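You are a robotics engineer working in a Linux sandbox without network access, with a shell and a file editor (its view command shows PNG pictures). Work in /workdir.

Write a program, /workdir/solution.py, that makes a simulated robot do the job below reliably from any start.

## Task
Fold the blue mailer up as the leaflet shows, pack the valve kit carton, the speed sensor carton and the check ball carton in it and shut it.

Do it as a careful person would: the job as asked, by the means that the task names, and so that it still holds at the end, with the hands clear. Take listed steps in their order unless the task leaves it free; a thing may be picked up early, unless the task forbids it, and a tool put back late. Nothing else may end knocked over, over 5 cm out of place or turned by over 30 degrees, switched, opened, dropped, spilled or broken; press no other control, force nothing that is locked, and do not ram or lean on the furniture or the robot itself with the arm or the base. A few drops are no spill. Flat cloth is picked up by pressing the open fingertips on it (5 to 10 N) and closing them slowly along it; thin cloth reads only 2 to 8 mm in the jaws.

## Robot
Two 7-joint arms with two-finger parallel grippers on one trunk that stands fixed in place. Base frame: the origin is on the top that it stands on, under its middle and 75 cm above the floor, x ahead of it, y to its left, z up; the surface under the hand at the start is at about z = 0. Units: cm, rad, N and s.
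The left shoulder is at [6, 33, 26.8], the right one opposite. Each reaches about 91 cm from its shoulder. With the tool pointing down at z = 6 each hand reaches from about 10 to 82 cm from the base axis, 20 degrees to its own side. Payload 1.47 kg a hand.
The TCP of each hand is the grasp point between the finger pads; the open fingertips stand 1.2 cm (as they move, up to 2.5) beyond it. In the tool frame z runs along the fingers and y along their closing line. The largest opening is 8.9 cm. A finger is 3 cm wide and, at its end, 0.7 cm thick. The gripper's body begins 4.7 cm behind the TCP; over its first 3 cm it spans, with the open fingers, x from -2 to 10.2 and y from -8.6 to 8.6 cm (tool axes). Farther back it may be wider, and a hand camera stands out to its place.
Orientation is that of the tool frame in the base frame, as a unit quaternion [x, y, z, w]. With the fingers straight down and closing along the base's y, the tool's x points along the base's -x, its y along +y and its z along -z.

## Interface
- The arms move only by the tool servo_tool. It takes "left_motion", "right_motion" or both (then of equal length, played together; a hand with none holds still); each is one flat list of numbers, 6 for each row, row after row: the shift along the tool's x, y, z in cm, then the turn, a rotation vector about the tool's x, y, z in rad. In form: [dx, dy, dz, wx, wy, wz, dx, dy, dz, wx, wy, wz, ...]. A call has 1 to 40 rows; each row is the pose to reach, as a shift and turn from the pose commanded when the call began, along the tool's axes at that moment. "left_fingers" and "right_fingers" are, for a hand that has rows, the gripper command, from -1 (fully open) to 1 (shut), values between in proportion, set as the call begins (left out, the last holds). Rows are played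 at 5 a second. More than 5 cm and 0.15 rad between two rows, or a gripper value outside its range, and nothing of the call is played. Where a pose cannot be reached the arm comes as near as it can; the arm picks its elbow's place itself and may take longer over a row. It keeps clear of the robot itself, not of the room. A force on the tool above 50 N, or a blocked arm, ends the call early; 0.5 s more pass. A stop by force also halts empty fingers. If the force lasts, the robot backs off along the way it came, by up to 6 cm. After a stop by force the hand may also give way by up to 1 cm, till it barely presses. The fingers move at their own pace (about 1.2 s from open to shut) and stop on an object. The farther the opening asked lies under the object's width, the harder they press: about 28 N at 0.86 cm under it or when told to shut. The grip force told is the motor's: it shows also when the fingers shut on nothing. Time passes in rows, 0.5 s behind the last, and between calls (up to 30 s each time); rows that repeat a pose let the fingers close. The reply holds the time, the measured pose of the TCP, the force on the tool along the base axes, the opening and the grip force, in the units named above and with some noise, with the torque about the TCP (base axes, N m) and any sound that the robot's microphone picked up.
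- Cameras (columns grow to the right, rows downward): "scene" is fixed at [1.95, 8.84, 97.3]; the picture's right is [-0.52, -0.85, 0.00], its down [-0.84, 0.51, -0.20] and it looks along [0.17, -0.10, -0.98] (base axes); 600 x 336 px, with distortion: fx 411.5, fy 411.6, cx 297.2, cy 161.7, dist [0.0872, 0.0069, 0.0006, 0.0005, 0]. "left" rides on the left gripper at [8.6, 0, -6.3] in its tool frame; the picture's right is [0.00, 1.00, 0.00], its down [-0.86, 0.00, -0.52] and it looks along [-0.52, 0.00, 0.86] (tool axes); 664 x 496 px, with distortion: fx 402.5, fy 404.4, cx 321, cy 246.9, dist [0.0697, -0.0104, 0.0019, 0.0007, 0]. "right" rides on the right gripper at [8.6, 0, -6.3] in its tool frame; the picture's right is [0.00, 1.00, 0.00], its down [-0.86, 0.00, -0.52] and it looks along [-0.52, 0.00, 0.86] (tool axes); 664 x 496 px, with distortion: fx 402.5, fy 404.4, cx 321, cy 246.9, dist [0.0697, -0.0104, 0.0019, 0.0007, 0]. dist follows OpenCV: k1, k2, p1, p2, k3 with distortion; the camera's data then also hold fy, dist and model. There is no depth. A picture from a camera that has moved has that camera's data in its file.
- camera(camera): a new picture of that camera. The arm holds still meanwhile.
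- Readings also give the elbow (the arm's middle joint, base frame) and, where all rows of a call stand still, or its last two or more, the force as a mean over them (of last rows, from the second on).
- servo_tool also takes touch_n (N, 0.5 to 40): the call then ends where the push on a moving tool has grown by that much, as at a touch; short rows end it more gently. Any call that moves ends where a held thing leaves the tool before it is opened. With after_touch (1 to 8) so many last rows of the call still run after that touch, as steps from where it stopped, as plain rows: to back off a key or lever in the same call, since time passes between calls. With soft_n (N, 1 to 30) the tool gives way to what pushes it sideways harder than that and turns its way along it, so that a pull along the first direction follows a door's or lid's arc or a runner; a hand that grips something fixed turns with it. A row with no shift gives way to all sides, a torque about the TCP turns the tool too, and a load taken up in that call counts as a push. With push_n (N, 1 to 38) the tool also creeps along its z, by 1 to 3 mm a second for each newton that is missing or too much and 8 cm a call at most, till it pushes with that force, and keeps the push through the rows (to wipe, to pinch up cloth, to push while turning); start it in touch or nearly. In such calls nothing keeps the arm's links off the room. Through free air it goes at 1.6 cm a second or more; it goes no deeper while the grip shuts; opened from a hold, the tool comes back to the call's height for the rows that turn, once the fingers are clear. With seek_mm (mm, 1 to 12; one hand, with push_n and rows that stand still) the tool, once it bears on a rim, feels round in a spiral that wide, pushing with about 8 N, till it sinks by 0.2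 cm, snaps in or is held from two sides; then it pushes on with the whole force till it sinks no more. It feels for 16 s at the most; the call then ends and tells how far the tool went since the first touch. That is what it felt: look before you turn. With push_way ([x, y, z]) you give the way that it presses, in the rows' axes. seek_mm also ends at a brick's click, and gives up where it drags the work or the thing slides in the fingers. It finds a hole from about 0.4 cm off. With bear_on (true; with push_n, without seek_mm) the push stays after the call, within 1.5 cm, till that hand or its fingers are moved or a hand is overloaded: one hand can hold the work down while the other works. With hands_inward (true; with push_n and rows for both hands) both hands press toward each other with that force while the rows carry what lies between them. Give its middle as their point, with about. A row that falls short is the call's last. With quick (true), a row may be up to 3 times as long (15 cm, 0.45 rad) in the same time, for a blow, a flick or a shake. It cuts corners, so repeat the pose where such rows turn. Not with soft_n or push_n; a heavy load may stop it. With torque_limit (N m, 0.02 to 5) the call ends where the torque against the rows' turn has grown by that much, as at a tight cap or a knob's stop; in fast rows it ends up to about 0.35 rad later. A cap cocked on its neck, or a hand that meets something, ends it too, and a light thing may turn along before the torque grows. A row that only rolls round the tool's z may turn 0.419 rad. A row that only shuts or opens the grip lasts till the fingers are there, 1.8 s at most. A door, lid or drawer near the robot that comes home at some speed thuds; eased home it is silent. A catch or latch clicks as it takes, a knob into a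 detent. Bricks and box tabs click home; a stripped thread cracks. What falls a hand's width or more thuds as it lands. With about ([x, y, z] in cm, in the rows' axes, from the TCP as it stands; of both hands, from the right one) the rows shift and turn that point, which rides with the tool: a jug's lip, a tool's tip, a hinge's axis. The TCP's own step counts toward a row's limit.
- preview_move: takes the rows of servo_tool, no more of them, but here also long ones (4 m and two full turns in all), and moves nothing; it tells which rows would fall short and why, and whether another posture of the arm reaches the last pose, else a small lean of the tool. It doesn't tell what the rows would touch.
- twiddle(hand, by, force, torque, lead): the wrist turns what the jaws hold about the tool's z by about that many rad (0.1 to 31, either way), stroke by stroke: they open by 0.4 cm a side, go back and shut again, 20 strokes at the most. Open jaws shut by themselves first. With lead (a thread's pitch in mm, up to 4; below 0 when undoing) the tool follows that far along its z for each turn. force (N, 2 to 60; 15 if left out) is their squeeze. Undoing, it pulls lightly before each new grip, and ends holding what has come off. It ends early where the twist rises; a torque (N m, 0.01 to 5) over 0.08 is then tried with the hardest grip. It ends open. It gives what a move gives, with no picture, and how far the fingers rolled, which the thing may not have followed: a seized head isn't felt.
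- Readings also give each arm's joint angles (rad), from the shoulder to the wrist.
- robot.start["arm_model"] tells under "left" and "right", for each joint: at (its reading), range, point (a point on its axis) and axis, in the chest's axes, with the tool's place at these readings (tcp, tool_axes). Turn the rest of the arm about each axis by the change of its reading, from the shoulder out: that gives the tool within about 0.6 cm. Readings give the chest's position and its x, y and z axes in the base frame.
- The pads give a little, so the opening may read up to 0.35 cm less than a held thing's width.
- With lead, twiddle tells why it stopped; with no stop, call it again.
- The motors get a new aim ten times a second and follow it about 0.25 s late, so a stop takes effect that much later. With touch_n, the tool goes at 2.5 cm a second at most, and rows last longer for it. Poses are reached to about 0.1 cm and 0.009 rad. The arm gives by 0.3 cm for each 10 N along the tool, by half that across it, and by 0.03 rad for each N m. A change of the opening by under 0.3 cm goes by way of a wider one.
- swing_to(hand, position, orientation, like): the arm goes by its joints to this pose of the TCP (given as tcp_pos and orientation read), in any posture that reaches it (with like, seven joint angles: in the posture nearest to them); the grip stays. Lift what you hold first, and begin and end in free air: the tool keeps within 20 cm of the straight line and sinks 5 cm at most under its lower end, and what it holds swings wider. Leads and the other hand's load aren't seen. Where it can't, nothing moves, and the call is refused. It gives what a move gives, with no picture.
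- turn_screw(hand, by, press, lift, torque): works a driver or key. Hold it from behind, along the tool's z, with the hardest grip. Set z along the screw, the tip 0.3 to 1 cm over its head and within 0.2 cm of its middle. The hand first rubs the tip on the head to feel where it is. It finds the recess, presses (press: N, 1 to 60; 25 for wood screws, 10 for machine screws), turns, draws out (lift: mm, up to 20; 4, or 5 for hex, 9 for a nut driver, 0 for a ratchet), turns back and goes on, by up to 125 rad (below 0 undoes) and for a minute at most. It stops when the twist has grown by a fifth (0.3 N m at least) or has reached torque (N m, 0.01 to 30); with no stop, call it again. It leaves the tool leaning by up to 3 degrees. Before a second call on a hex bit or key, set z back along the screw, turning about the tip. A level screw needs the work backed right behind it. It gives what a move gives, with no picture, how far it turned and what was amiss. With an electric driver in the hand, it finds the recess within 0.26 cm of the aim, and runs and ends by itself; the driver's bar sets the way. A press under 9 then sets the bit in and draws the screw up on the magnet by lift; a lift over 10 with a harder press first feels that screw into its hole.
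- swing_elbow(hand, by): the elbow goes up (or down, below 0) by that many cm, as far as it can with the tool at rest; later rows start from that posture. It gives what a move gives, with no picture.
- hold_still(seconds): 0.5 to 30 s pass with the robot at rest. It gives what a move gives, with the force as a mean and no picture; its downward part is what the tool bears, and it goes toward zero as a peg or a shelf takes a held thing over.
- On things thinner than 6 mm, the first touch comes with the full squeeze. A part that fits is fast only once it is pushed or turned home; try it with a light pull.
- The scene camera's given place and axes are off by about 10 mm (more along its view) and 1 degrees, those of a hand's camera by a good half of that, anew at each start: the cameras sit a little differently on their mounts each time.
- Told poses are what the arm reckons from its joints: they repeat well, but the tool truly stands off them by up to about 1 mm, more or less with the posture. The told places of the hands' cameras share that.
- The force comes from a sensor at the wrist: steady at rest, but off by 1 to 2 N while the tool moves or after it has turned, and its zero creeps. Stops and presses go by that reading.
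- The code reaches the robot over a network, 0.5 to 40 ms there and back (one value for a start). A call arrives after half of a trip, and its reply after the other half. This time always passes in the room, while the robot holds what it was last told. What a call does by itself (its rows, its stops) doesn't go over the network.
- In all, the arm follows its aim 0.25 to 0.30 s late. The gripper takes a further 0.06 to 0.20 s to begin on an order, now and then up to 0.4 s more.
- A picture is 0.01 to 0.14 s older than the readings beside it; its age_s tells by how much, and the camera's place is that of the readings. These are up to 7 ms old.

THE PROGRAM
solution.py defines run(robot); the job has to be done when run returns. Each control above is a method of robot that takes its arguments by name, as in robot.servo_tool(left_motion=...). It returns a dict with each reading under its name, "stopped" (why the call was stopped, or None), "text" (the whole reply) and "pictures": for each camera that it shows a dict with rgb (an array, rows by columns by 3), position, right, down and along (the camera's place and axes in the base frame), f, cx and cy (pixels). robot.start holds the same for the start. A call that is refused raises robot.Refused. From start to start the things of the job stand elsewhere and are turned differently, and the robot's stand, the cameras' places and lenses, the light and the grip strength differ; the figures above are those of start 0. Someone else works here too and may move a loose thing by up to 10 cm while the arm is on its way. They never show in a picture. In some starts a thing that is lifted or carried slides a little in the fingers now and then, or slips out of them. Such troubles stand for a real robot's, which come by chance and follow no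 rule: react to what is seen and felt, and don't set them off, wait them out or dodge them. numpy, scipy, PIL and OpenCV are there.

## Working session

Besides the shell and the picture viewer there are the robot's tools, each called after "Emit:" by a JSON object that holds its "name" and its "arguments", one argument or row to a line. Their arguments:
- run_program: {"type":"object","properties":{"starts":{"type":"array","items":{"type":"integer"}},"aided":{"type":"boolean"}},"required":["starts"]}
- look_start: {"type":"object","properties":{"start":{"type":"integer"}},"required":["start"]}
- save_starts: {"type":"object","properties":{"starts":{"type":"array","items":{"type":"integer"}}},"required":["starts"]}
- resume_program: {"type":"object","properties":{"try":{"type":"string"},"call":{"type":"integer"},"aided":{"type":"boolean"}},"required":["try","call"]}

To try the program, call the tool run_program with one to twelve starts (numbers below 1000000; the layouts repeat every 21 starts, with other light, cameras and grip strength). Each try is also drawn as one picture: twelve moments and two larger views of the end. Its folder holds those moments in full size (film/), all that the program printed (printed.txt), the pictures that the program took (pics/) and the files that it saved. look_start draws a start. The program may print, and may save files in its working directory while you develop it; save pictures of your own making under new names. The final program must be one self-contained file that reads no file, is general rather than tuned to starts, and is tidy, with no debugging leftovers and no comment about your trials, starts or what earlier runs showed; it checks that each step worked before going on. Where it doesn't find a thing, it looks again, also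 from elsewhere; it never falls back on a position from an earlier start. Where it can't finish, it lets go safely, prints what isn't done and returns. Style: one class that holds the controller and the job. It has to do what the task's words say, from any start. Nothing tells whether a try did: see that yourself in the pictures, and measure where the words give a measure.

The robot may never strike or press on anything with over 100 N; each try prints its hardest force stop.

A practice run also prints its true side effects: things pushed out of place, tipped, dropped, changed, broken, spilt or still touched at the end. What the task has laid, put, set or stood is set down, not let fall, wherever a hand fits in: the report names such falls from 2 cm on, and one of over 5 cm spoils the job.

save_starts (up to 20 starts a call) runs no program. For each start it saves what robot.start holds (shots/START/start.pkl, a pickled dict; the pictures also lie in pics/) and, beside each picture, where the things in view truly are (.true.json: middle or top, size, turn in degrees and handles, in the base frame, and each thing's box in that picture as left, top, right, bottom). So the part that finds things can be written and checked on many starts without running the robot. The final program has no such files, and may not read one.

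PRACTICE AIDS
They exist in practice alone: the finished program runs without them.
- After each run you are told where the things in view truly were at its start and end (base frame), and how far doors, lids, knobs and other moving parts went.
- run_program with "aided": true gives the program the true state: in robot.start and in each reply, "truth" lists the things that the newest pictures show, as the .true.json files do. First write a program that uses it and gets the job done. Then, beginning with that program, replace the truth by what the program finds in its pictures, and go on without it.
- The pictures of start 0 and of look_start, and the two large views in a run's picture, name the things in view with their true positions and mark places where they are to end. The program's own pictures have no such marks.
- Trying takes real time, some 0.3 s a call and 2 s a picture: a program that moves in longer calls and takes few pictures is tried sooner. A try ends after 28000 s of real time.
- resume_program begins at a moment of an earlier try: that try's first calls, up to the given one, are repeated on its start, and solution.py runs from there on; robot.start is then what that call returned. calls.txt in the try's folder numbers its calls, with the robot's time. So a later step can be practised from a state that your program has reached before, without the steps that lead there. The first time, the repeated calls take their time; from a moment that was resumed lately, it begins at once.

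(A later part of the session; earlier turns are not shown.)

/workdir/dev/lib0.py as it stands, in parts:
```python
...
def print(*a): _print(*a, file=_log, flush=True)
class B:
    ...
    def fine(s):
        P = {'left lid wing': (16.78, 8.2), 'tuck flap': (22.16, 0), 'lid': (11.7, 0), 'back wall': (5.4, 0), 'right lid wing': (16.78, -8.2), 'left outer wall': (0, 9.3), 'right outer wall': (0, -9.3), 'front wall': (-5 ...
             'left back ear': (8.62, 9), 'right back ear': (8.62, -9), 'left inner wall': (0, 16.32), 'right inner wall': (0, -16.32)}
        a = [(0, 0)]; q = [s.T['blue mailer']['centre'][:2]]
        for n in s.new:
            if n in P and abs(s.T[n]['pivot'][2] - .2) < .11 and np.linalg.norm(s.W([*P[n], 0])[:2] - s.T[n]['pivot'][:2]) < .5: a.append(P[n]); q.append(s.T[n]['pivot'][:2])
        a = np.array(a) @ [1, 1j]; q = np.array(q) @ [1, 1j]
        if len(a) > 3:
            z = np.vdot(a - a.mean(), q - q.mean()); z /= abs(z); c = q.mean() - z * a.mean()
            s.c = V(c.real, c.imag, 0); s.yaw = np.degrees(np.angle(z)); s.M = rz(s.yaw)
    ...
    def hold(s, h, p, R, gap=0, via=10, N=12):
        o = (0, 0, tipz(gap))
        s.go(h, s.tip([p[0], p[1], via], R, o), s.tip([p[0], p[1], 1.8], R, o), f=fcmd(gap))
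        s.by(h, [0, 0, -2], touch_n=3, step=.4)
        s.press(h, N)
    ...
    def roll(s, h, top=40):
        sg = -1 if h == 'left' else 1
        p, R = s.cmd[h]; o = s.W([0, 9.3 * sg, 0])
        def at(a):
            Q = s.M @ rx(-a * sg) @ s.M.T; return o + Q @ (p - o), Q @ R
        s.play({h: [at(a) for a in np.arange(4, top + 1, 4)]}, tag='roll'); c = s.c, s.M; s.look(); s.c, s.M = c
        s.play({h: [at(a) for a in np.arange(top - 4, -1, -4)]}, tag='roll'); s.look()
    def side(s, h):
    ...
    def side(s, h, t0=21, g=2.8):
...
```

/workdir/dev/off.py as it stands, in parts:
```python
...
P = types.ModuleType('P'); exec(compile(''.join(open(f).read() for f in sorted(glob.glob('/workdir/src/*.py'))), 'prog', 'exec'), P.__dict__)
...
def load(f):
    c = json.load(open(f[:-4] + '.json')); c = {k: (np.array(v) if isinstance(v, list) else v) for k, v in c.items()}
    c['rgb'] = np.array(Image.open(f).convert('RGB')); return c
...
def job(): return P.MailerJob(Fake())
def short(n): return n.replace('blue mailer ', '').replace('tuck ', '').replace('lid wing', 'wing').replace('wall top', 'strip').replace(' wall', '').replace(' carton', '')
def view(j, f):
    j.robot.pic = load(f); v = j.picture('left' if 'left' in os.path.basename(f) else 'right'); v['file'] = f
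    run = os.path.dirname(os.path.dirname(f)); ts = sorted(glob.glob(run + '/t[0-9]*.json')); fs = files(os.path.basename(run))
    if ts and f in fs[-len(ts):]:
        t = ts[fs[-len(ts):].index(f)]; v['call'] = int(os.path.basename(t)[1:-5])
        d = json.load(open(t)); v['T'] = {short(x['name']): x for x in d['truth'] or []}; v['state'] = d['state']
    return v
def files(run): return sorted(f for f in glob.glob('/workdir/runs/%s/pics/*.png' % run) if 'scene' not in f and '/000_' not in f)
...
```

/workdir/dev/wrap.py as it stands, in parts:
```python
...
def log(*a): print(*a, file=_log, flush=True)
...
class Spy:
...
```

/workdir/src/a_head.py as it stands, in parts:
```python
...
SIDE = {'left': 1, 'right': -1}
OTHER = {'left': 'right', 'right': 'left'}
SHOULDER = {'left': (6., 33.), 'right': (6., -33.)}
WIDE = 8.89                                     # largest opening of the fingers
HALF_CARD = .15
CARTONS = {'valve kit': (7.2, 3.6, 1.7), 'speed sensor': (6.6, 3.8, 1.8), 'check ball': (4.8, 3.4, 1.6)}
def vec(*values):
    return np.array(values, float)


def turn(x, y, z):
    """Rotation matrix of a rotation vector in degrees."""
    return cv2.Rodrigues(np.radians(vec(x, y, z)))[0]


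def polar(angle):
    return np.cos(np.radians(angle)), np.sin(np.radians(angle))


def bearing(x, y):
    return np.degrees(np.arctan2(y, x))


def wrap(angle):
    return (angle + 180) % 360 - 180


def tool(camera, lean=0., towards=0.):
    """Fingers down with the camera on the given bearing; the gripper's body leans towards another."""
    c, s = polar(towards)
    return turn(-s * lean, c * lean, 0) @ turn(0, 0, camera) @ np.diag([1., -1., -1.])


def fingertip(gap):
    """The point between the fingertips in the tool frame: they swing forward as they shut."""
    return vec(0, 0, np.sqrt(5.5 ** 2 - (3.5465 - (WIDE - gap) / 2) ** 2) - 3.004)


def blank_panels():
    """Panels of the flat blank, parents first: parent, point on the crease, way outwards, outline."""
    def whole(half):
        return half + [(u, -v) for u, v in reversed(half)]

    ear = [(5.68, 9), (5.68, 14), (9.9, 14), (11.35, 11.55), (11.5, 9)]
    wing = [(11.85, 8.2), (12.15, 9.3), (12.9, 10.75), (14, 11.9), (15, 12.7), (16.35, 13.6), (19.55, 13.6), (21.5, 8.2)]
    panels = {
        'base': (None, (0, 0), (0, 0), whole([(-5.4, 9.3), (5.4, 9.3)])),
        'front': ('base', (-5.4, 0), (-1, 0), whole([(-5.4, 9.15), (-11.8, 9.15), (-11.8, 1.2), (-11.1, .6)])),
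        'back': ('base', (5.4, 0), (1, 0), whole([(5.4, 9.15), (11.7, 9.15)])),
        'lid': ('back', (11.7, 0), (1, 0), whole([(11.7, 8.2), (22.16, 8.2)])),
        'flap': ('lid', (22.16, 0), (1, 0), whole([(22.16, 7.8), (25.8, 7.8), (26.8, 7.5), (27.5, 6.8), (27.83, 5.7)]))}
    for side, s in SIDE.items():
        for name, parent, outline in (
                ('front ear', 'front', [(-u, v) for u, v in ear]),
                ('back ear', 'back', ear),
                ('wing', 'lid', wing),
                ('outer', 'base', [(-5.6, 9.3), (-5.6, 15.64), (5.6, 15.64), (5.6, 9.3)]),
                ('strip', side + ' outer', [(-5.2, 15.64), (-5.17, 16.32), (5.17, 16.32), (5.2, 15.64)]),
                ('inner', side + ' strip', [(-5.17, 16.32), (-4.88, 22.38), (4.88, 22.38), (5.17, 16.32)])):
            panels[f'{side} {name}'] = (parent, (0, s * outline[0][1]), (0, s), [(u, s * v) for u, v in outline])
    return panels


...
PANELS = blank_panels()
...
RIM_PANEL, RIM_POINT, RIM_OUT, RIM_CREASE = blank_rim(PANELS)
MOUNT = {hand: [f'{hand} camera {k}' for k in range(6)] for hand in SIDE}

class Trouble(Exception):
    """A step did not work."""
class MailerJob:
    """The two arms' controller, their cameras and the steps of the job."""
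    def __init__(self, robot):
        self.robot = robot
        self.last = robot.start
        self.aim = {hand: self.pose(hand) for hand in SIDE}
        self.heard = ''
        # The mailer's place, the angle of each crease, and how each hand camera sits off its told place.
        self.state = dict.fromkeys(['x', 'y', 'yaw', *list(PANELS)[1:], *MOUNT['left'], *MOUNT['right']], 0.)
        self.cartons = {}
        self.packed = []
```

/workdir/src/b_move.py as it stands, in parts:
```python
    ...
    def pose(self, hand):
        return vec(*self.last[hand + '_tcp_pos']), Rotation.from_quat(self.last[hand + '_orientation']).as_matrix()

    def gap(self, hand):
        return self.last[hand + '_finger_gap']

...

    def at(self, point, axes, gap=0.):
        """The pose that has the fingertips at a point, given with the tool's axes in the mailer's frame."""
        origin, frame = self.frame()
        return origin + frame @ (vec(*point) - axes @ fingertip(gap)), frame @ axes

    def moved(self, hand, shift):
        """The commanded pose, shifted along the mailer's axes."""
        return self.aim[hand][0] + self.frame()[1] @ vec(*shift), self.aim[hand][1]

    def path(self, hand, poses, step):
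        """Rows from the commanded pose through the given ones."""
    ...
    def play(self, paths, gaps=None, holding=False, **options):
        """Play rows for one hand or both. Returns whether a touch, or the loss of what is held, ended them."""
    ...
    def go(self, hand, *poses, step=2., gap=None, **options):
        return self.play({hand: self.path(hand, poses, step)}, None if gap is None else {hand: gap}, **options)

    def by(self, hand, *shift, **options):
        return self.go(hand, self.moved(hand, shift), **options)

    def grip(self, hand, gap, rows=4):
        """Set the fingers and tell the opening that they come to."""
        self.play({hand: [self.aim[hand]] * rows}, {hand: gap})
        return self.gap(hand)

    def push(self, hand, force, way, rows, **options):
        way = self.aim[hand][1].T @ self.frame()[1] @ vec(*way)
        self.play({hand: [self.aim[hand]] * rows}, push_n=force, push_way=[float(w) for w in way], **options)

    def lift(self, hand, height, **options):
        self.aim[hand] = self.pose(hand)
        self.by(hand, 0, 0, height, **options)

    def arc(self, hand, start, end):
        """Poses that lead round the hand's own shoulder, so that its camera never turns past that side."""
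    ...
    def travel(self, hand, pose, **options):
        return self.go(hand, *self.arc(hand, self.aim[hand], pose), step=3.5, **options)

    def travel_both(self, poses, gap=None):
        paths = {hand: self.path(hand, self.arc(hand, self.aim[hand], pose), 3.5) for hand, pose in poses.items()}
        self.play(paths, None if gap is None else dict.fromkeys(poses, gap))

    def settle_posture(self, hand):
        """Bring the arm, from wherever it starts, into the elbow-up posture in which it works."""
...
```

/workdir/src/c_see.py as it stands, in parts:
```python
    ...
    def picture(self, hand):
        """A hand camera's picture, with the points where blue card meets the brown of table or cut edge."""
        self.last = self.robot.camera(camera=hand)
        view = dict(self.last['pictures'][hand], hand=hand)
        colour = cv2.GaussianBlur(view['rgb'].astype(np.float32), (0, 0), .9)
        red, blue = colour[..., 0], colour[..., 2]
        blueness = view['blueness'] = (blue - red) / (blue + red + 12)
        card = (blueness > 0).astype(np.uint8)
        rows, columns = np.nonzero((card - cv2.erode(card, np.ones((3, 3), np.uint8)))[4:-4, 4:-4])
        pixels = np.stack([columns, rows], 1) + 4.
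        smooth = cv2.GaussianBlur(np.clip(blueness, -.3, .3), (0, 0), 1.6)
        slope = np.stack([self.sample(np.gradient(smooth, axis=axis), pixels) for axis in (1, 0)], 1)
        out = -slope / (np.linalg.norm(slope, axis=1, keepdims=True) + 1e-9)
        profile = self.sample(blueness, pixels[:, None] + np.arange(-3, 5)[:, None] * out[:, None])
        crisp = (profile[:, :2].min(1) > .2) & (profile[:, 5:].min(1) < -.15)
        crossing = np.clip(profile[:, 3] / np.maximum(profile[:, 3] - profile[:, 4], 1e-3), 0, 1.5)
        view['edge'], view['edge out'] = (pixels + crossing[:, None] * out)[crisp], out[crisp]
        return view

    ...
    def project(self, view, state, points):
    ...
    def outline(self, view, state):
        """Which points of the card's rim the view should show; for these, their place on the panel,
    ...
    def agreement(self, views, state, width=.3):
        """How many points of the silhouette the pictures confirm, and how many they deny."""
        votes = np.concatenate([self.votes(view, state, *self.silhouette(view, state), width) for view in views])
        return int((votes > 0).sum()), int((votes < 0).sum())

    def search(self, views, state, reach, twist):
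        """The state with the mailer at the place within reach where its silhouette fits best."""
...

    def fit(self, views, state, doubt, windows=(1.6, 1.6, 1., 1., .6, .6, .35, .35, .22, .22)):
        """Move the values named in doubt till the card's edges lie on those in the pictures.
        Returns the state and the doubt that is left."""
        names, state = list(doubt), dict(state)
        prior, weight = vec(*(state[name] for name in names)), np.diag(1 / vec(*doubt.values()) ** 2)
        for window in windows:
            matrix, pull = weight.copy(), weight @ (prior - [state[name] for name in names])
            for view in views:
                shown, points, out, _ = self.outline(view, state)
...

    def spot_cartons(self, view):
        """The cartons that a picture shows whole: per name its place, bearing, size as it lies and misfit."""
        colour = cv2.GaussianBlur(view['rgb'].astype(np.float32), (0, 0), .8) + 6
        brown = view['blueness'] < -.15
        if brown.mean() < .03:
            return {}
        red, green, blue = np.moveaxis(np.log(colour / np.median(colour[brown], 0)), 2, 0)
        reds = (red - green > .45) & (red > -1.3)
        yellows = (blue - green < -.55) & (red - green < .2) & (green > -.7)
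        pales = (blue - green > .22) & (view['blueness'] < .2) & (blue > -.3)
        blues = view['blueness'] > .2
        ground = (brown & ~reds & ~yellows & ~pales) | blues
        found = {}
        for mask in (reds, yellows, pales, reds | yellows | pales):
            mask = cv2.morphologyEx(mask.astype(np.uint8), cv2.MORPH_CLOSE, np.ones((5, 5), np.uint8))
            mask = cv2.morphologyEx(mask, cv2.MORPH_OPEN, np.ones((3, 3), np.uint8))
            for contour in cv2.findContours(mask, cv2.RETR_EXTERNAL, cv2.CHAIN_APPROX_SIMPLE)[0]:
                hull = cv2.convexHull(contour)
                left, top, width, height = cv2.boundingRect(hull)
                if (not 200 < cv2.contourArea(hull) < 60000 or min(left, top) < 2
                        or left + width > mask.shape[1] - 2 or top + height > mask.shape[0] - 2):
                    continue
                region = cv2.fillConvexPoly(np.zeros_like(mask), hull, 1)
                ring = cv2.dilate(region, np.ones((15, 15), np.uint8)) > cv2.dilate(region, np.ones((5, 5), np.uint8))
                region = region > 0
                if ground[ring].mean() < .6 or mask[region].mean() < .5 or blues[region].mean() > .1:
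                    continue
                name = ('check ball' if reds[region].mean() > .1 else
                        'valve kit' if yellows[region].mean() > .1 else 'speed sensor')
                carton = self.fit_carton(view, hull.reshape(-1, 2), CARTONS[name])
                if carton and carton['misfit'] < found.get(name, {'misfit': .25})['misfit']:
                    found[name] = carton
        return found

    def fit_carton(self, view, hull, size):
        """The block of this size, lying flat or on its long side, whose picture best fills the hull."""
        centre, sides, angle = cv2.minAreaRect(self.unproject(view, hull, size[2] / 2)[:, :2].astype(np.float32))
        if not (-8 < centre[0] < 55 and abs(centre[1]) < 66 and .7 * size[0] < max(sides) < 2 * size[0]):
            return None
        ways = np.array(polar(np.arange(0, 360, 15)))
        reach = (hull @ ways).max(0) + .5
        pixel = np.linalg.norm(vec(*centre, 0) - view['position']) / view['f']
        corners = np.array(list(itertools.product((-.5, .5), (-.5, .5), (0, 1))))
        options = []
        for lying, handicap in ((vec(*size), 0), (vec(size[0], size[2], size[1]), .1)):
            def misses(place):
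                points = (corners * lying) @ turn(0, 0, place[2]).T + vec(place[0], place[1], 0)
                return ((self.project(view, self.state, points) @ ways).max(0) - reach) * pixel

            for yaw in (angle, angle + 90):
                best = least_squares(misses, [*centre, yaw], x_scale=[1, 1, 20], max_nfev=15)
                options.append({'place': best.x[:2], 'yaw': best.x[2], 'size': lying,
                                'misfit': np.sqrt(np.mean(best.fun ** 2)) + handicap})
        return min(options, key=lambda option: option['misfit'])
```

View /workdir/tmp/m.png

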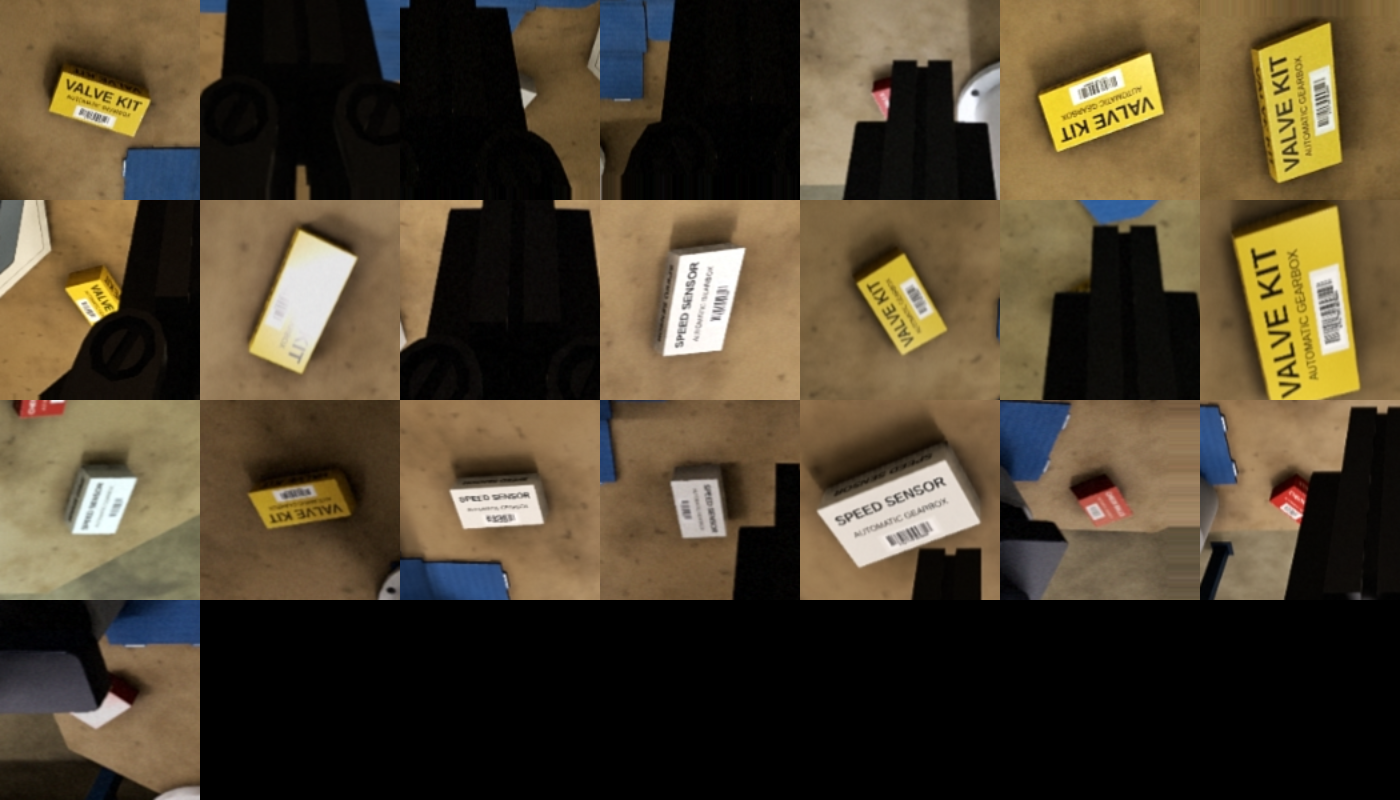

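```bash
cd /workdir; python3 - <<'EOF'
s=open('src/c_see.py').read()
s=s.replace("""                return ((self.project(view, self.state, points) @ ways).max(0) - reach) * pixel
""","""                spans = self.project(view, self.state, points) @ ways
                return (np.clip(reach, spans[1::2].max(0), spans.max(0)) - reach) * pixel
""")
s=s.replace('''whose picture best fills the hull."""''','''whose picture best fills the hull.
        Its sides may be too dark to count, so the hull may end anywhere between top and foot."""''')
s=s.replace("for mask in (reds, yellows, pales, reds | yellows | pales):","for mask in (reds, yellows, pales, reds | yellows | pales, yellows | pales | (green > .3)):")
s=s.replace("((vec(*size), 0), (vec(size[0], size[2], size[1]), .1))","((vec(*size), 0), (vec(size[0], size[2], size[1]), .12))")
s=s.replace("{'misfit': .25}","{'misfit': .2}")
open('src/c_see.py','w').write(s)
EOF
python3 tmp/t2.py; cat > tmp/t3.py <<'EOF'
import sys; sys.path.insert(0,'/workdir/dev')
from off import *
# false positives and colour statistics on all start pictures
j=job(); n=0; B=[]
for s in range(40):
    T={}
    for c in ('scene','left','right'): T.update({short(t['name']):t for t in json.load(open(f'shots/{s}/pics/000_{c}.true.json'))['things']})
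    for h in ('left','right'):
        v=view(j,f'/workdir/shots/{s}/pics/000_{h}.png')
        for k,c in j.spot_cartons(v).items():
            n+=1
            if k not in T or np.linalg.norm(c['place']-T[k]['centre'][:2])>1.8: print('false',s,h,k,c)
print(n)
for s in (21,23,24,31,33,36):
    o=[]
    for f in files('067_start%d'%s):
        v=view(j,f); b=v['blueness'][:250]; o.append(np.median(b[b<-.08]))
    print(np.array(o))
EOF
python3 tmp/t3.py
```

```text
21 [0.14 0.05] (1248, 33)
   valve kit 0:0.1/0/0.05 3:MISS 6:0.1/1/0.03 8:0.1/0/0.04
   speed sensor 1:0.0/1/0.03 2:MISS 3:0.1/0/0.04 9:0.1/0/0.03
   check ball 1:0.2/2/0.03 2:MISS 7:0.2/0/0.03 9:0.2/-1/0.03
0.6364650726318359
23 [0.25 0.03] (922, 0)
   valve kit 0:0.3/-0/0.06 4:0.1/1/0.06
   speed sensor 1:0.1/-0/0.03 2:0.1/-1/0.04 3:0.2/-1/0.01 7:0.1/-1/0.03 9:0.2/-1/0.03
   check ball 1:MISS 2:0.5/4/0.05 3:0.2/-2/0.05 7:0.3/-0/0.02
0.68839430809021
24 [ 0.11 -0.05] (963, 57)
   valve kit 0:0.1/-1/0.07 2:0.2/-0/0.06 3:MISS 8:0.1/0/0.04
   speed sensor 1:0.1/-0/0.02 5:0.1/0/0.02
   check ball 1:0.2/-0/0.03 5:0.3/1/0.06
0.7940089702606201
31 [0.16 0.01] (952, 16)
   valve kit 0:0.2/-1/0.05 2:MISS 3:MISS 8:0.1/-1/0.04
   speed sensor 1:0.2/1/0.07 2:63.5/62/0.12 5:0.1/-0/0.02
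   check ball 5:0.1/0/0.04 9:0.2/-0/0.03
0.4965078830718994
33 [ 0.03 -0.07] (974, 3)
   valve kit 0:0.2/1/0.07 2:0.1/1/0.04 3:MISS 6:0.2/0/0.01 8:0.1/0/0.03
   speed sensor 1:0.0/1/0.03 5:0.0/0/0.03
   check ball 1:0.3/3/0.05 5:0.2/1/0.05
0.5499978065490723
36 [ 0.16 -0.2 ] (829, 35)
   valve kit 0:0.4/-0/0.05 4:0.0/-1/0.03
   speed sensor 1:0.1/-0/0.04 2:0.1/0/0.03 3:0.1/0/0.02 7:0.0/0/0.04
   check ball 0:0.7/-1/0.15 1:MISS 2:MISS 7:0.3/-2/0.05
0.7579967975616455
7
[-0.34 -0.33 -0.32 -0.33 -0.34 -0.34 -0.33 -0.34 -0.35 -0.36]
[-0.27 -0.23 -0.26 -0.23 -0.27 -0.25 -0.26 -0.23 -0.27 -0.24]
[-0.34 -0.34 -0.33 -0.27 -0.35 -0.36 -0.33 -0.35 -0.35 -0.35]
[-0.26 -0.26 -0.25 -0.27 -0.28 -0.28 -0.26 -0.25 -0.27 -0.25]
[-0.31 -0.24 -0.31 -0.25 -0.32 -0.26 -0.31 -0.26 -0.32 -0.26]
[-0.31 -0.31 -0.31 -0.31 -0.32 -0.32 -0.3  -0.31 -0.31 -0.32]
```

```bash
cd /workdir; python3 - <<'EOF'
s=open('src/c_see.py').read()
s=s.replace("""        red, blue = colour[..., 0], colour[..., 2]
""","""        red, blue = colour[..., 0], colour[..., 2]
        table = blue < .75 * red - 4
        if table.mean() > .05:
            blue = blue * np.clip(.52 / np.median(blue[table] / red[table]), .8, 1.1)
""")
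s=s.replace("""                name = ('check ball' if reds[region].mean() > .1 else
                        'valve kit' if yellows[region].mean() > .1 else 'speed sensor')""","""                name = ('check ball' if reds[region].mean() > .05 else
                        'valve kit' if yellows[region].mean() > .02 else 'speed sensor')
                if name == 'speed sensor' and np.ptp(np.percentile(green[region], (8, 90))) < .3:
                    continue                    # no print to be seen: glare on something else""")
s=s.replace("{'misfit': .2}","{'misfit': .16}")
i=s.index("    def fit(self"); k=s.index("    def spot_cartons")
s=s[:i]+'''    def matches(self, view, state, window):
        """Pair the rim with the picture's edges up to window cm away. Returns each pair's panel, trust and
        miss, and a function that tells how far across the edge another state moves the rim's points."""
        shown, points, out, _ = self.outline(view, state)

        def image(values, shift=0.):
            return self.project(view, values, self.place(values, RIM_PANEL[shown], points + shift))

        if not shown.any() or not len(view['edge']):
            return np.zeros(0, int), np.zeros(0), np.zeros(0), lambda values: np.zeros(0)
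        pixels = image(state)
        across = (image(state, .1 * out) - pixels) * 10
        normal = (image(state, .1 * np.cross(RIM_OUT[shown], (0, 0, 1))) - pixels) @ [[0, 1], [-1, 0]]
        normal *= np.sign((normal * across).sum(1, keepdims=True)) / (np.linalg.norm(normal, axis=1, keepdims=True) + 1e-9)
        scale = np.maximum((normal * across).sum(1), 3)
        spread = 2.2 * window * np.median(scale)
        distance, nearest = cKDTree(np.c_[view['edge'], spread * view['edge out']]).query(np.c_[pixels, spread * normal])
        miss = ((view['edge'][nearest] - pixels) * normal).sum(1) / scale
        trust = np.clip(1 - (miss / window) ** 2, 0, 1) ** 2 * (distance < 1.3 * window * scale + 2)
        return RIM_PANEL[shown], trust, miss, lambda values: ((image(values) - pixels) * normal).sum(1) / scale

    def support(self, views, state, window=.3):
        """Per panel, how many points of its rim lie on edges in the pictures."""
        pairs = [self.matches(view, state, window)[:2] for view in views]
        return dict(zip(PANELS, sum(np.bincount(panel, trust, len(PANELS)) for panel, trust in pairs)))

    def fit(self, views, state, doubt):
        """The state with the values named in doubt moved till the card's edges lie on those in the pictures."""
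        names, state = list(doubt), dict(state)
        prior, weight = vec(*(state[name] for name in names)), np.diag(1 / vec(*doubt.values()) ** 2)
        for window in (1.5, 1.5, 1., 1., .6, .6, .35, .35, .22, .22):
            matrix, pull = weight.copy(), weight @ (prior - [state[name] for name in names])
            for view in views:
                _, trust, miss, shift = self.matches(view, state, window)
                slopes = np.stack([shift({**state, name: state[name] + .01}) * 100 for name in names], 1)
                weighted = slopes.T * trust / max(.2, window / 2) ** 2
                matrix += weighted @ slopes
                pull += weighted @ miss
            for name, change in zip(names, np.linalg.solve(matrix, pull)):
                state[name] += change
        return state

    def fits(self, views, state):
        confirmed, denied = self.agreement(views, state)
        return confirmed >= 20 and denied <= .25 * confirmed

    def calibrate(self, views):
        """Find the flat blank, and from its known shape how the hand cameras sit on their mounts."""
        mounts = MOUNT['left'] + MOUNT['right']
        state = self.search(views[-2:], {**self.state, 'x': 12, 'y': 0, 'yaw': 0}, (14, 30), 36)
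        state = self.fit(views, {**state, **dict.fromkeys(mounts, 0.)}, {'x': 9, 'y': 9, 'yaw': 20, **dict.fromkeys(mounts, .6)})
        found = all(self.fits(views[k:k + 2], state) or not self.agreement(views[k:k + 2], state)[1]
                    for k in range(0, len(views), 2)) and self.fits(views, state)
        if found:
            self.state = state
        return found

    def locate(self, views, creases):
        """Update the mailer's place and creases. For each crease just worked on, creases gives the range of
        angles it may have. Returns whether the pictures bear the result out."""
        doubt = {'x': 1.5, 'y': 1.5, 'yaw': 5}
        doubt.update({name: 8 if name in creases else 3 for name in list(PANELS)[1:] if name in creases or self.state[name]})
        for lost in (False, True):
            state = self.fit(views, self.search(views, self.state, (12, 12), 24) if lost else self.state, doubt)
            for name, (low, high) in creases.items():
                options = [state] + [{**state, name: angle} for angle in np.arange(low, high + 1, 4.)]
                scores = [sum(self.support(views, option, .45).values()) for option in options]
                if max(scores) > scores[0] + 3:
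                    state = self.fit(views, options[int(np.argmax(scores))], doubt)
            if self.fits(views, state):
                self.state, self.seen = state, self.support(views, state)
                return True
        return False

    def look(self, hand, point=None, axes=None, creases=None):
        """Locate the mailer from a point in its frame, or from where the hand is; failing that, from higher up."""
        if point is not None:
            self.go(hand, self.at(point, axes), step=3)
        for shift in ((0, 0, 5), (-3, 3 * SIDE[hand], 5), None):
            if self.locate([self.picture(hand)], creases or {}):
                return
            if shift:
                self.by(hand, *shift)
        raise Trouble('the mailer is not to be found')

'''+s[k:]
s+='''    def note_cartons(self, views):
        """Remember where these pictures show the cartons best. Returns the names of those seen."""
        best = {}
        for view in views:
            for name, carton in self.spot_cartons(view).items():
                if name not in best or carton['misfit'] < best[name]['misfit']:
                    best[name] = carton
        self.cartons.update(best)
        return set(best)

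'''
open('src/c_see.py','w').write(s)

s=open('src/b_move.py').read()
s=s.replace('''    def at(self, point, axes, gap=0.):
        """The pose that has the fingertips at a point, given with the tool's axes in the mailer's frame."""
        origin, frame = self.frame()
        return origin + frame @ (vec(*point) - axes @ fingertip(gap)), frame @ axes
''','''    def at(self, point, axes, gap=0., finger=0):
        """The pose for a point and tool axes in the mailer's frame. The point is that between the
        fingertips, or with finger = 1 or -1 the tip of the pad on that side of the tool's y."""
        origin, frame = self.frame()
        return origin + frame @ (vec(*point) - axes @ (fingertip(gap) + (0, finger * gap / 2, 0))), frame @ axes

    def local(self, point):
        origin, frame = self.frame()
        return (point - origin) @ frame
''')
s+='''    def trace(self, hand, points, axes, opening=0., **options):
        """Take the fingertips through points in the mailer's frame."""
        return self.go(hand, *(self.at(point, axes, opening) for point in points), **options)

    def hold_down(self, hand, point, axes, gap, force):
        """Press the card on the table with the fingertips, till the hand is next moved."""
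        self.trace(hand, [(*point, 6), (*point, 1.8)], axes, gap, gap=gap)
        if not self.by(hand, 0, 0, -2, step=.4, touch_n=3):
            raise Trouble('there is nothing to hold down')
        self.push(hand, force, (0, 0, -1), 8, bear_on=True)

    def pinch(self, hand, low=.12, high=.6):
        """Shut the fingers and tell whether they have card of the expected thickness."""
        return low < self.grip(hand, 0, 6) < high

    def slide(self, hand, x, y):
        """Slide the mailer that the hand grips to a place, square to the robot."""
        point, axes = self.aim[hand]
        self.go(hand, (vec(x, y, 0) + self.local(point), self.frame()[1].T @ axes), step=1.2)
        self.state.update(x=x, y=y, yaw=0.)

    def pivot(self, hand, point, axis, angles):
        """Turn the hand about a line in the mailer's frame, through angles counted from its pose."""
        origin, frame = self.frame()
        centre, (start, axes) = origin + frame @ vec(*point), self.aim[hand]
        turns = [turn(*frame @ vec(*axis) * angle) for angle in angles]
        self.go(hand, *((centre + each @ (start - centre), each @ axes) for each in turns), step=3)

'''
open('src/b_move.py','w').write(s)

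s=open('src/a_head.py').read()
s=s.replace('''MOUNT = {hand''','''SIDEWAYS = {hand: tool(90 * s) for hand, s in SIDE.items()}     # fingers close along u, camera outwards
FORWARD = tool(180, 6, 180)                                     # fingers close along v, camera off the lid
PACKING = tool(180, 8, 180)
SURVEY = ((35, 24, 32, 0), (26, 17, 28, 90), (30, 36, 28, -70), (24, 14, 16, 20), (28, 16, 18, -150))
MOUNT = {hand''')
s=s.replace("        self.cartons = {}\n","        self.seen = {}\n        self.cartons = {}\n")
open('src/a_head.py','w').write(s)
EOF
cat > src/d_cartons.py <<'EOF'
    # ---------------------------------------------------------------- cartons

    @staticmethod
    def corners(carton):
        half = np.array([(1, 1), (1, -1), (-1, -1), (-1, 1)]) * carton['size'][:2] / 2
        return carton['place'] + half @ turn(0, 0, carton['yaw'])[:2, :2].T

    def room(self, points, without):
        """How far these points stay from every loose carton but one."""
        room = 99.
        for name, carton in self.cartons.items():
            if name != without and name not in self.packed:
                offsets = (points[:, :2] - carton['place']) @ turn(0, 0, carton['yaw'])[:2, :2]
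                room = min(room, np.linalg.norm(np.maximum(abs(offsets) - carton['size'][:2] / 2, 0), axis=1).min())
        return room

    @staticmethod
    def grasp_pose(place, camera, lean, width, height=0.):
        """The pose that holds a carton low down by its sides, with the gripper leaning to its camera's side."""
        axes = tool(camera, lean, camera)
        return vec(*place, height + .2 + 1.5 * abs(polar(lean)[1])) - axes @ fingertip(width), axes

    def awkwardness(self, hand, name, place, camera, lean, width):
        """What speaks against a grasp: the arm's reach, the robot's own parts, the leaflet and other cartons."""
        point, axes = self.grasp_pose(place, camera, lean, width)
        wrist = (point - 28 * axes[:, 2])[:2] - SHOULDER[hand]
        cost = 2 * max(0, 23 - np.linalg.norm(wrist)) + .3 * max(0, abs(wrap(camera - bearing(*wrist))) - 150)
        spread = min(width + 2.6, WIDE) / 2
        parts = np.array([(0, spread + .6, 1, 1.6), (0, -spread - .6, 1, 1.6), (0, spread + .8, -5, 3), (0, -spread - .8, -5, 3),
                          (7.5, 0, -7, 3.3), (0, 0, -14, 5.5), (0, 0, -22, 5.5), (0, 0, -30, 6)])
        centres, radii = point + parts[:, :3] @ axes.T, parts[:, 3]
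        for post, radius in (((0, 0), 5.5), ((4, 0), 4), (SHOULDER['left'], 7.5), (SHOULDER['right'], 7.5)):
            cost += 2 * max(0, (radii + radius - np.linalg.norm(centres[:, :2] - post, axis=1)).max())
        cost += .7 * max(0, (centres[:, 0] + radii - LEAFLET - centres[:, 2] / 2).max())
        fingers = np.concatenate([centres[:2] + k * axes[:, 0] for k in (-1.3, 0, 1.3)])
        return cost + 3 * max(0, 1.2 - self.room(fingers, name))

    def packing_grasp(self, name, carton):
        """Cost, hand, camera bearing, lean and width of the best grasp with which a carton can go into the tray."""
        hand = 'left' if carton['place'][1] > 0 else 'right'
        width = carton['size'][1]
        return min((self.awkwardness(hand, name, carton['place'], camera, 8, width), hand, camera, 8, width)
                   for camera in (carton['yaw'], carton['yaw'] + 180))

    def any_grasp(self, name, carton):
        """The same for the best grasp of all."""
        hand = 'left' if carton['place'][1] > 0 else 'right'
        options = []
        for quarter, lean in itertools.product(range(4), (0, 8, 16, 24, 30, -12, -24)):
            camera, width = carton['yaw'] + 90 * quarter, carton['size'][1 - quarter % 2]
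            cost = self.awkwardness(hand, name, carton['place'], camera, lean, width) + abs(lean) / 20 + 1.5 * (quarter % 2)
            options.append((cost, hand, camera, lean, width))
        return min(options)

    def parking_place(self, name, hand, camera, lean, width):
        """Place and camera bearing for setting a held carton down beside the work, handy for packing."""
        held = self.cartons[name]
        card = self.place(self.state, RIM_PANEL, RIM_POINT)[:, :2]
        options = []
        for x, y, bearing_there in itertools.product(np.arange(27, 37, 1.5), np.arange(32, 38.1, 1.5), range(0, 360, 30)):
            there = dict(held, place=vec(x, y * SIDE[hand]), yaw=held['yaw'] + bearing_there - camera)
            corners = self.corners(there)
            if abs(corners[:, 1]).min() < WORK_WIDTH + .3 or corners[:, 0].max() > LEAFLET - 1.5:
                continue
            rim = np.concatenate([corners, (corners + np.roll(corners, 1, 0)) / 2, [there['place']]])
            cost = (self.awkwardness(hand, name, there['place'], bearing_there, lean, width)
                    + self.packing_grasp(name, there)[0] + 2 * max(0, 3.4 - self.room(rim, name))
                    + 3 * max(0, 4 - cKDTree(card).query(rim)[0].min()) - .04 * x)
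            options.append((cost, bearing_there, there))
        return min(options, key=lambda option: option[0])[1:]

    def stand_by(self, hand):
        self.travel(hand, (vec(30, 30 * SIDE[hand], 26), SIDEWAYS[hand]))

    def find_carton(self, name):
        """Look for a carton that is not where it was: first above the hands, then all over the table."""
        for hand in sorted(SIDE, key=lambda hand: self.aim[hand][0][2]):
            point, axes = self.aim[hand]
            self.go(hand, (vec(*point[:2], max(point[2], 28)), axes), step=3)
            if name in self.note_cartons([self.picture(hand)]):
                return
        for x, y, z, camera in SURVEY:
            self.travel_both({hand: (vec(x, y * s, max(z, 28)), tool(camera * s)) for hand, s in SIDE.items()})
            if name in self.note_cartons([self.picture(hand) for hand in SIDE]):
                return
        raise Trouble(f'the {name} carton is not to be found')

    def pick(self, name, choose):
        """Grip a carton on the table with the grasp that choose gives. Returns that grasp, or None."""
        before = self.cartons[name]
        _, hand, camera, lean, width = choose(name, before)
        if self.aim[OTHER[hand]][0][1] * SIDE[OTHER[hand]] < 26:
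            self.stand_by(OTHER[hand])
        opening = min(width + 2.6, WIDE)
        self.travel(hand, self.grasp_pose(before['place'], camera, lean, width, 11), gap=opening)
        if name not in self.note_cartons([self.picture(hand)]):
            point, axes = self.aim[hand]
            self.go(hand, (point + vec(*polar(camera), 1) * 4, axes))
            if name not in self.note_cartons([self.picture(hand)]):
                self.find_carton(name)
                return None
        carton = self.cartons[name]
        twist = wrap(2 * (carton['yaw'] - before['yaw'])) / 2
        if np.linalg.norm(carton['place'] - before['place']) > 1.5 or abs(twist) > 12 or any(carton['size'] != before['size']):
            return None
        camera += twist
        self.go(hand, self.grasp_pose(carton['place'], camera, lean, width, 3.2), step=2.5)
        if not self.go(hand, self.grasp_pose(carton['place'], camera, lean, width, .05), step=.5, touch_n=5):
            self.grip(hand, width - .6, 5)
            if abs(self.gap(hand) - width) < .4:
                return hand, camera, lean, width
        self.grip(hand, opening)
        self.lift(hand, 10)
        return None

    def transport(self, hand, width, poses):
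        """Carry a carton through poses and set it down. Returns whether it stayed in the fingers."""
        lost = self.go(hand, *poses, step=2.5, holding=True) or self.gap(hand) < width - .35
        if not lost:
            self.by(hand, 0, 0, -1.6, step=.3, touch_n=2, holding=True)
            lost = self.gap(hand) < width - .35
        self.grip(hand, min(width + .8, WIDE), 3)
        self.lift(hand, 2.5)
        return not lost

    def park(self, name):
        """Move a carton to the side, clear of the work."""
        for _ in range(8):
            grasp = self.pick(name, self.any_grasp)
            if grasp:
                hand, camera, lean, width = grasp
                bearing_there, there = self.parking_place(name, *grasp)
                raised = self.moved(hand, (0, 0, CARRY_HEIGHT))
                way = self.arc(hand, raised, self.grasp_pose(there['place'], bearing_there, lean, width, CARRY_HEIGHT))
                kept = self.transport(hand, width, [raised, *way, self.grasp_pose(there['place'], bearing_there, lean, width, 1)])
                self.lift(hand, 9, step=3)
                if kept:
                    self.cartons[name] = there
                    self.note_cartons([self.picture(hand)])
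                    return
                self.find_carton(name)
        raise Trouble(f'the {name} carton could not be moved')

    def in_the_way(self):
        """The cartons that lie where the mailer is to be worked on, those farthest forward first."""
        names = [name for name, carton in self.cartons.items() if abs(self.corners(carton)[:, 1]).min() < WORK_WIDTH
                 or abs(carton['place'][1]) < WORK_WIDTH]
        return sorted(names, key=lambda name: -self.cartons[name]['place'][0])

    def pack(self, name, v):
        """Set a carton in the tray with its middle at v. The gripper fits only near the tray's middle,
        so a carton that goes to a side is pushed the rest of the way."""
        for _ in range(8):
            if self.packing_grasp(name, self.cartons[name])[0] > 4:
                self.park(name)
            grasp = self.pick(name, self.packing_grasp)
            if not grasp:
                continue
            hand, _, _, width = grasp
            s, first = SIDE[hand], np.clip(v, -2.5, 2.5)
            raised = self.moved(hand, (0, 0, CARRY_HEIGHT))
            way = self.arc(hand, raised, self.at((1.5, 22 * s, 3), tool(180), width))
            way += [self.at(point, PACKING, width)
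                    for point in ((.4, 15 * s, 2.8), (.4, 13.5 * s, 7.9), (.4, first, 7.9), (.4, first, 1.7))]
            if not self.transport(hand, width, [raised, *way]):
                self.lift(hand, 9)
                self.find_carton(name)
                continue
            self.packed.append(name)
            if first != v:
                way, start = np.sign(v), first - np.sign(v) * (width / 2 + 1.9)
                self.trace(hand, [(.4, start, 3.4)], PACKING, gap=0)
                self.grip(hand, 0, 2)
                self.trace(hand, [(.4, start, .9), (.4, v - way * (width / 2 + 1), .9), (.4, v - way * (width / 2 + 1.5), 1.2)],
                           PACKING, step=.5)
            self.trace(hand, [(.4, first / 2, 11), (-2, first / 2, 13)], PACKING, step=3)
            self.note_cartons([self.picture(hand)])
            self.go(hand, self.at((-2, 14 * s, 14), PACKING), self.at((1.5, 22 * s, 17), tool(180)), step=3)
            return
        raise Trouble(f'the {name} carton could not be packed')

EOF
sed -i 's/^HALF_CARD = .15$/HALF_CARD = .15\nLEAFLET = 39.5                                  # the leaflet stands beyond this x and leans back\nWORK_WIDTH = 29.5                               # the mailer is worked on within this y to either side\nCARRY_HEIGHT = 2.5                              # a carried carton just clears the others/' src/a_head.py
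cat > src/e_fold.py <<'EOF'
    # ---------------------------------------------------------------- the flat blank

    def survey(self):
        """Find the blank and the cartons, from as many places as it takes."""
        for hand in sorted(SIDE, key=lambda hand: -SIDE[hand] * self.aim[hand][0][1]):
            self.settle_posture(hand)
        views, found = [], False
        for x, y, z, camera in SURVEY * 2:
            self.travel_both({hand: (vec(x, y * s, z), tool(camera * s)) for hand, s in SIDE.items()}, gap=0)
            views += [self.picture(hand) for hand in SIDE]
            if len(views) > 2:
                found = found or self.calibrate(views[-4:])
                if found and self.note_cartons(views) == set(CARTONS):
                    return
        raise Trouble('the mailer or a carton is not to be found')

    def clear_table(self):
        for _ in range(6):
            for name in self.in_the_way()[:1]:
                self.park(name)
        if self.in_the_way():
            raise Trouble('a carton stays in the way')

    def carry_blank(self, x, y):
        """Slide the blank, held by its flap's two edges between the hands, to where its end can be worked on."""
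        def both(v, z):
            return {hand: self.at((24.2, s * v, z), SIDEWAYS[hand]) for hand, s in SIDE.items()}

        def move(v, z, step):
            self.play({hand: self.path(hand, [pose], step) for hand, pose in both(v, z).items()})

        self.travel_both({hand: (point - (4, 0, 0), axes) for hand, (point, axes) in both(13, 17).items()}, gap=0)
        if not self.locate([self.picture(hand) for hand in SIDE], {}):
            raise Trouble('the blank is not to be found')
        move(10.6, 6, 3)
        move(10.6, 1.2, 2)
        for hand in SIDE:
            self.by(hand, 0, 0, -1.6, step=.3, touch_n=2)
            self.lift(hand, .1)
        self.play({hand: self.path(hand, [self.moved(hand, (0, -1.55 * s, 0))], .3) for hand, s in SIDE.items()})
        grips = {hand: self.local(self.aim[hand][0]) for hand in SIDE}
        paths = {hand: [] for hand in SIDE}
        start = vec(self.state['x'], self.state['y'], self.state['yaw'])
        drawn_back = vec(min(x, start[0]), *start[1:])
        for a, b in ((start, drawn_back), (drawn_back, vec(x, y, 0))):
            for place in np.linspace(a, b, int(np.linalg.norm((b - a) * (1, 1, .5)) + 2))[1:]:
                for hand, frame in zip(SIDE, [turn(0, 0, place[2])] * 2):
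                    paths[hand].append((vec(*place[:2], 0) + frame @ grips[hand], frame @ SIDEWAYS[hand]))
        self.play(paths)
        self.state.update(x=x, y=y, yaw=0.)
        move(10.4, .3, 1)
        move(12, 14, 3)

    def lay_out_blank(self):
        """Bring the blank to its working place and calibrate the cameras on it there."""
        for _ in range(3):
            self.clear_table()
            self.carry_blank(8, 5)
            views = []
            for x, z, camera in ((24, 17, -150), (28, 20, 0), (24, 19, 90)):
                self.travel_both({hand: (vec(x, 5 + 13 * s, z), tool(camera * s)) for hand, s in SIDE.items()})
                views += [self.picture(hand) for hand in SIDE]
            if not self.calibrate(views) and not self.locate(views[-2:], {}):
                self.survey()
            self.note_cartons(views)
            off = vec(self.state['x'] - 8, self.state['y'] - 5, self.state['yaw'])
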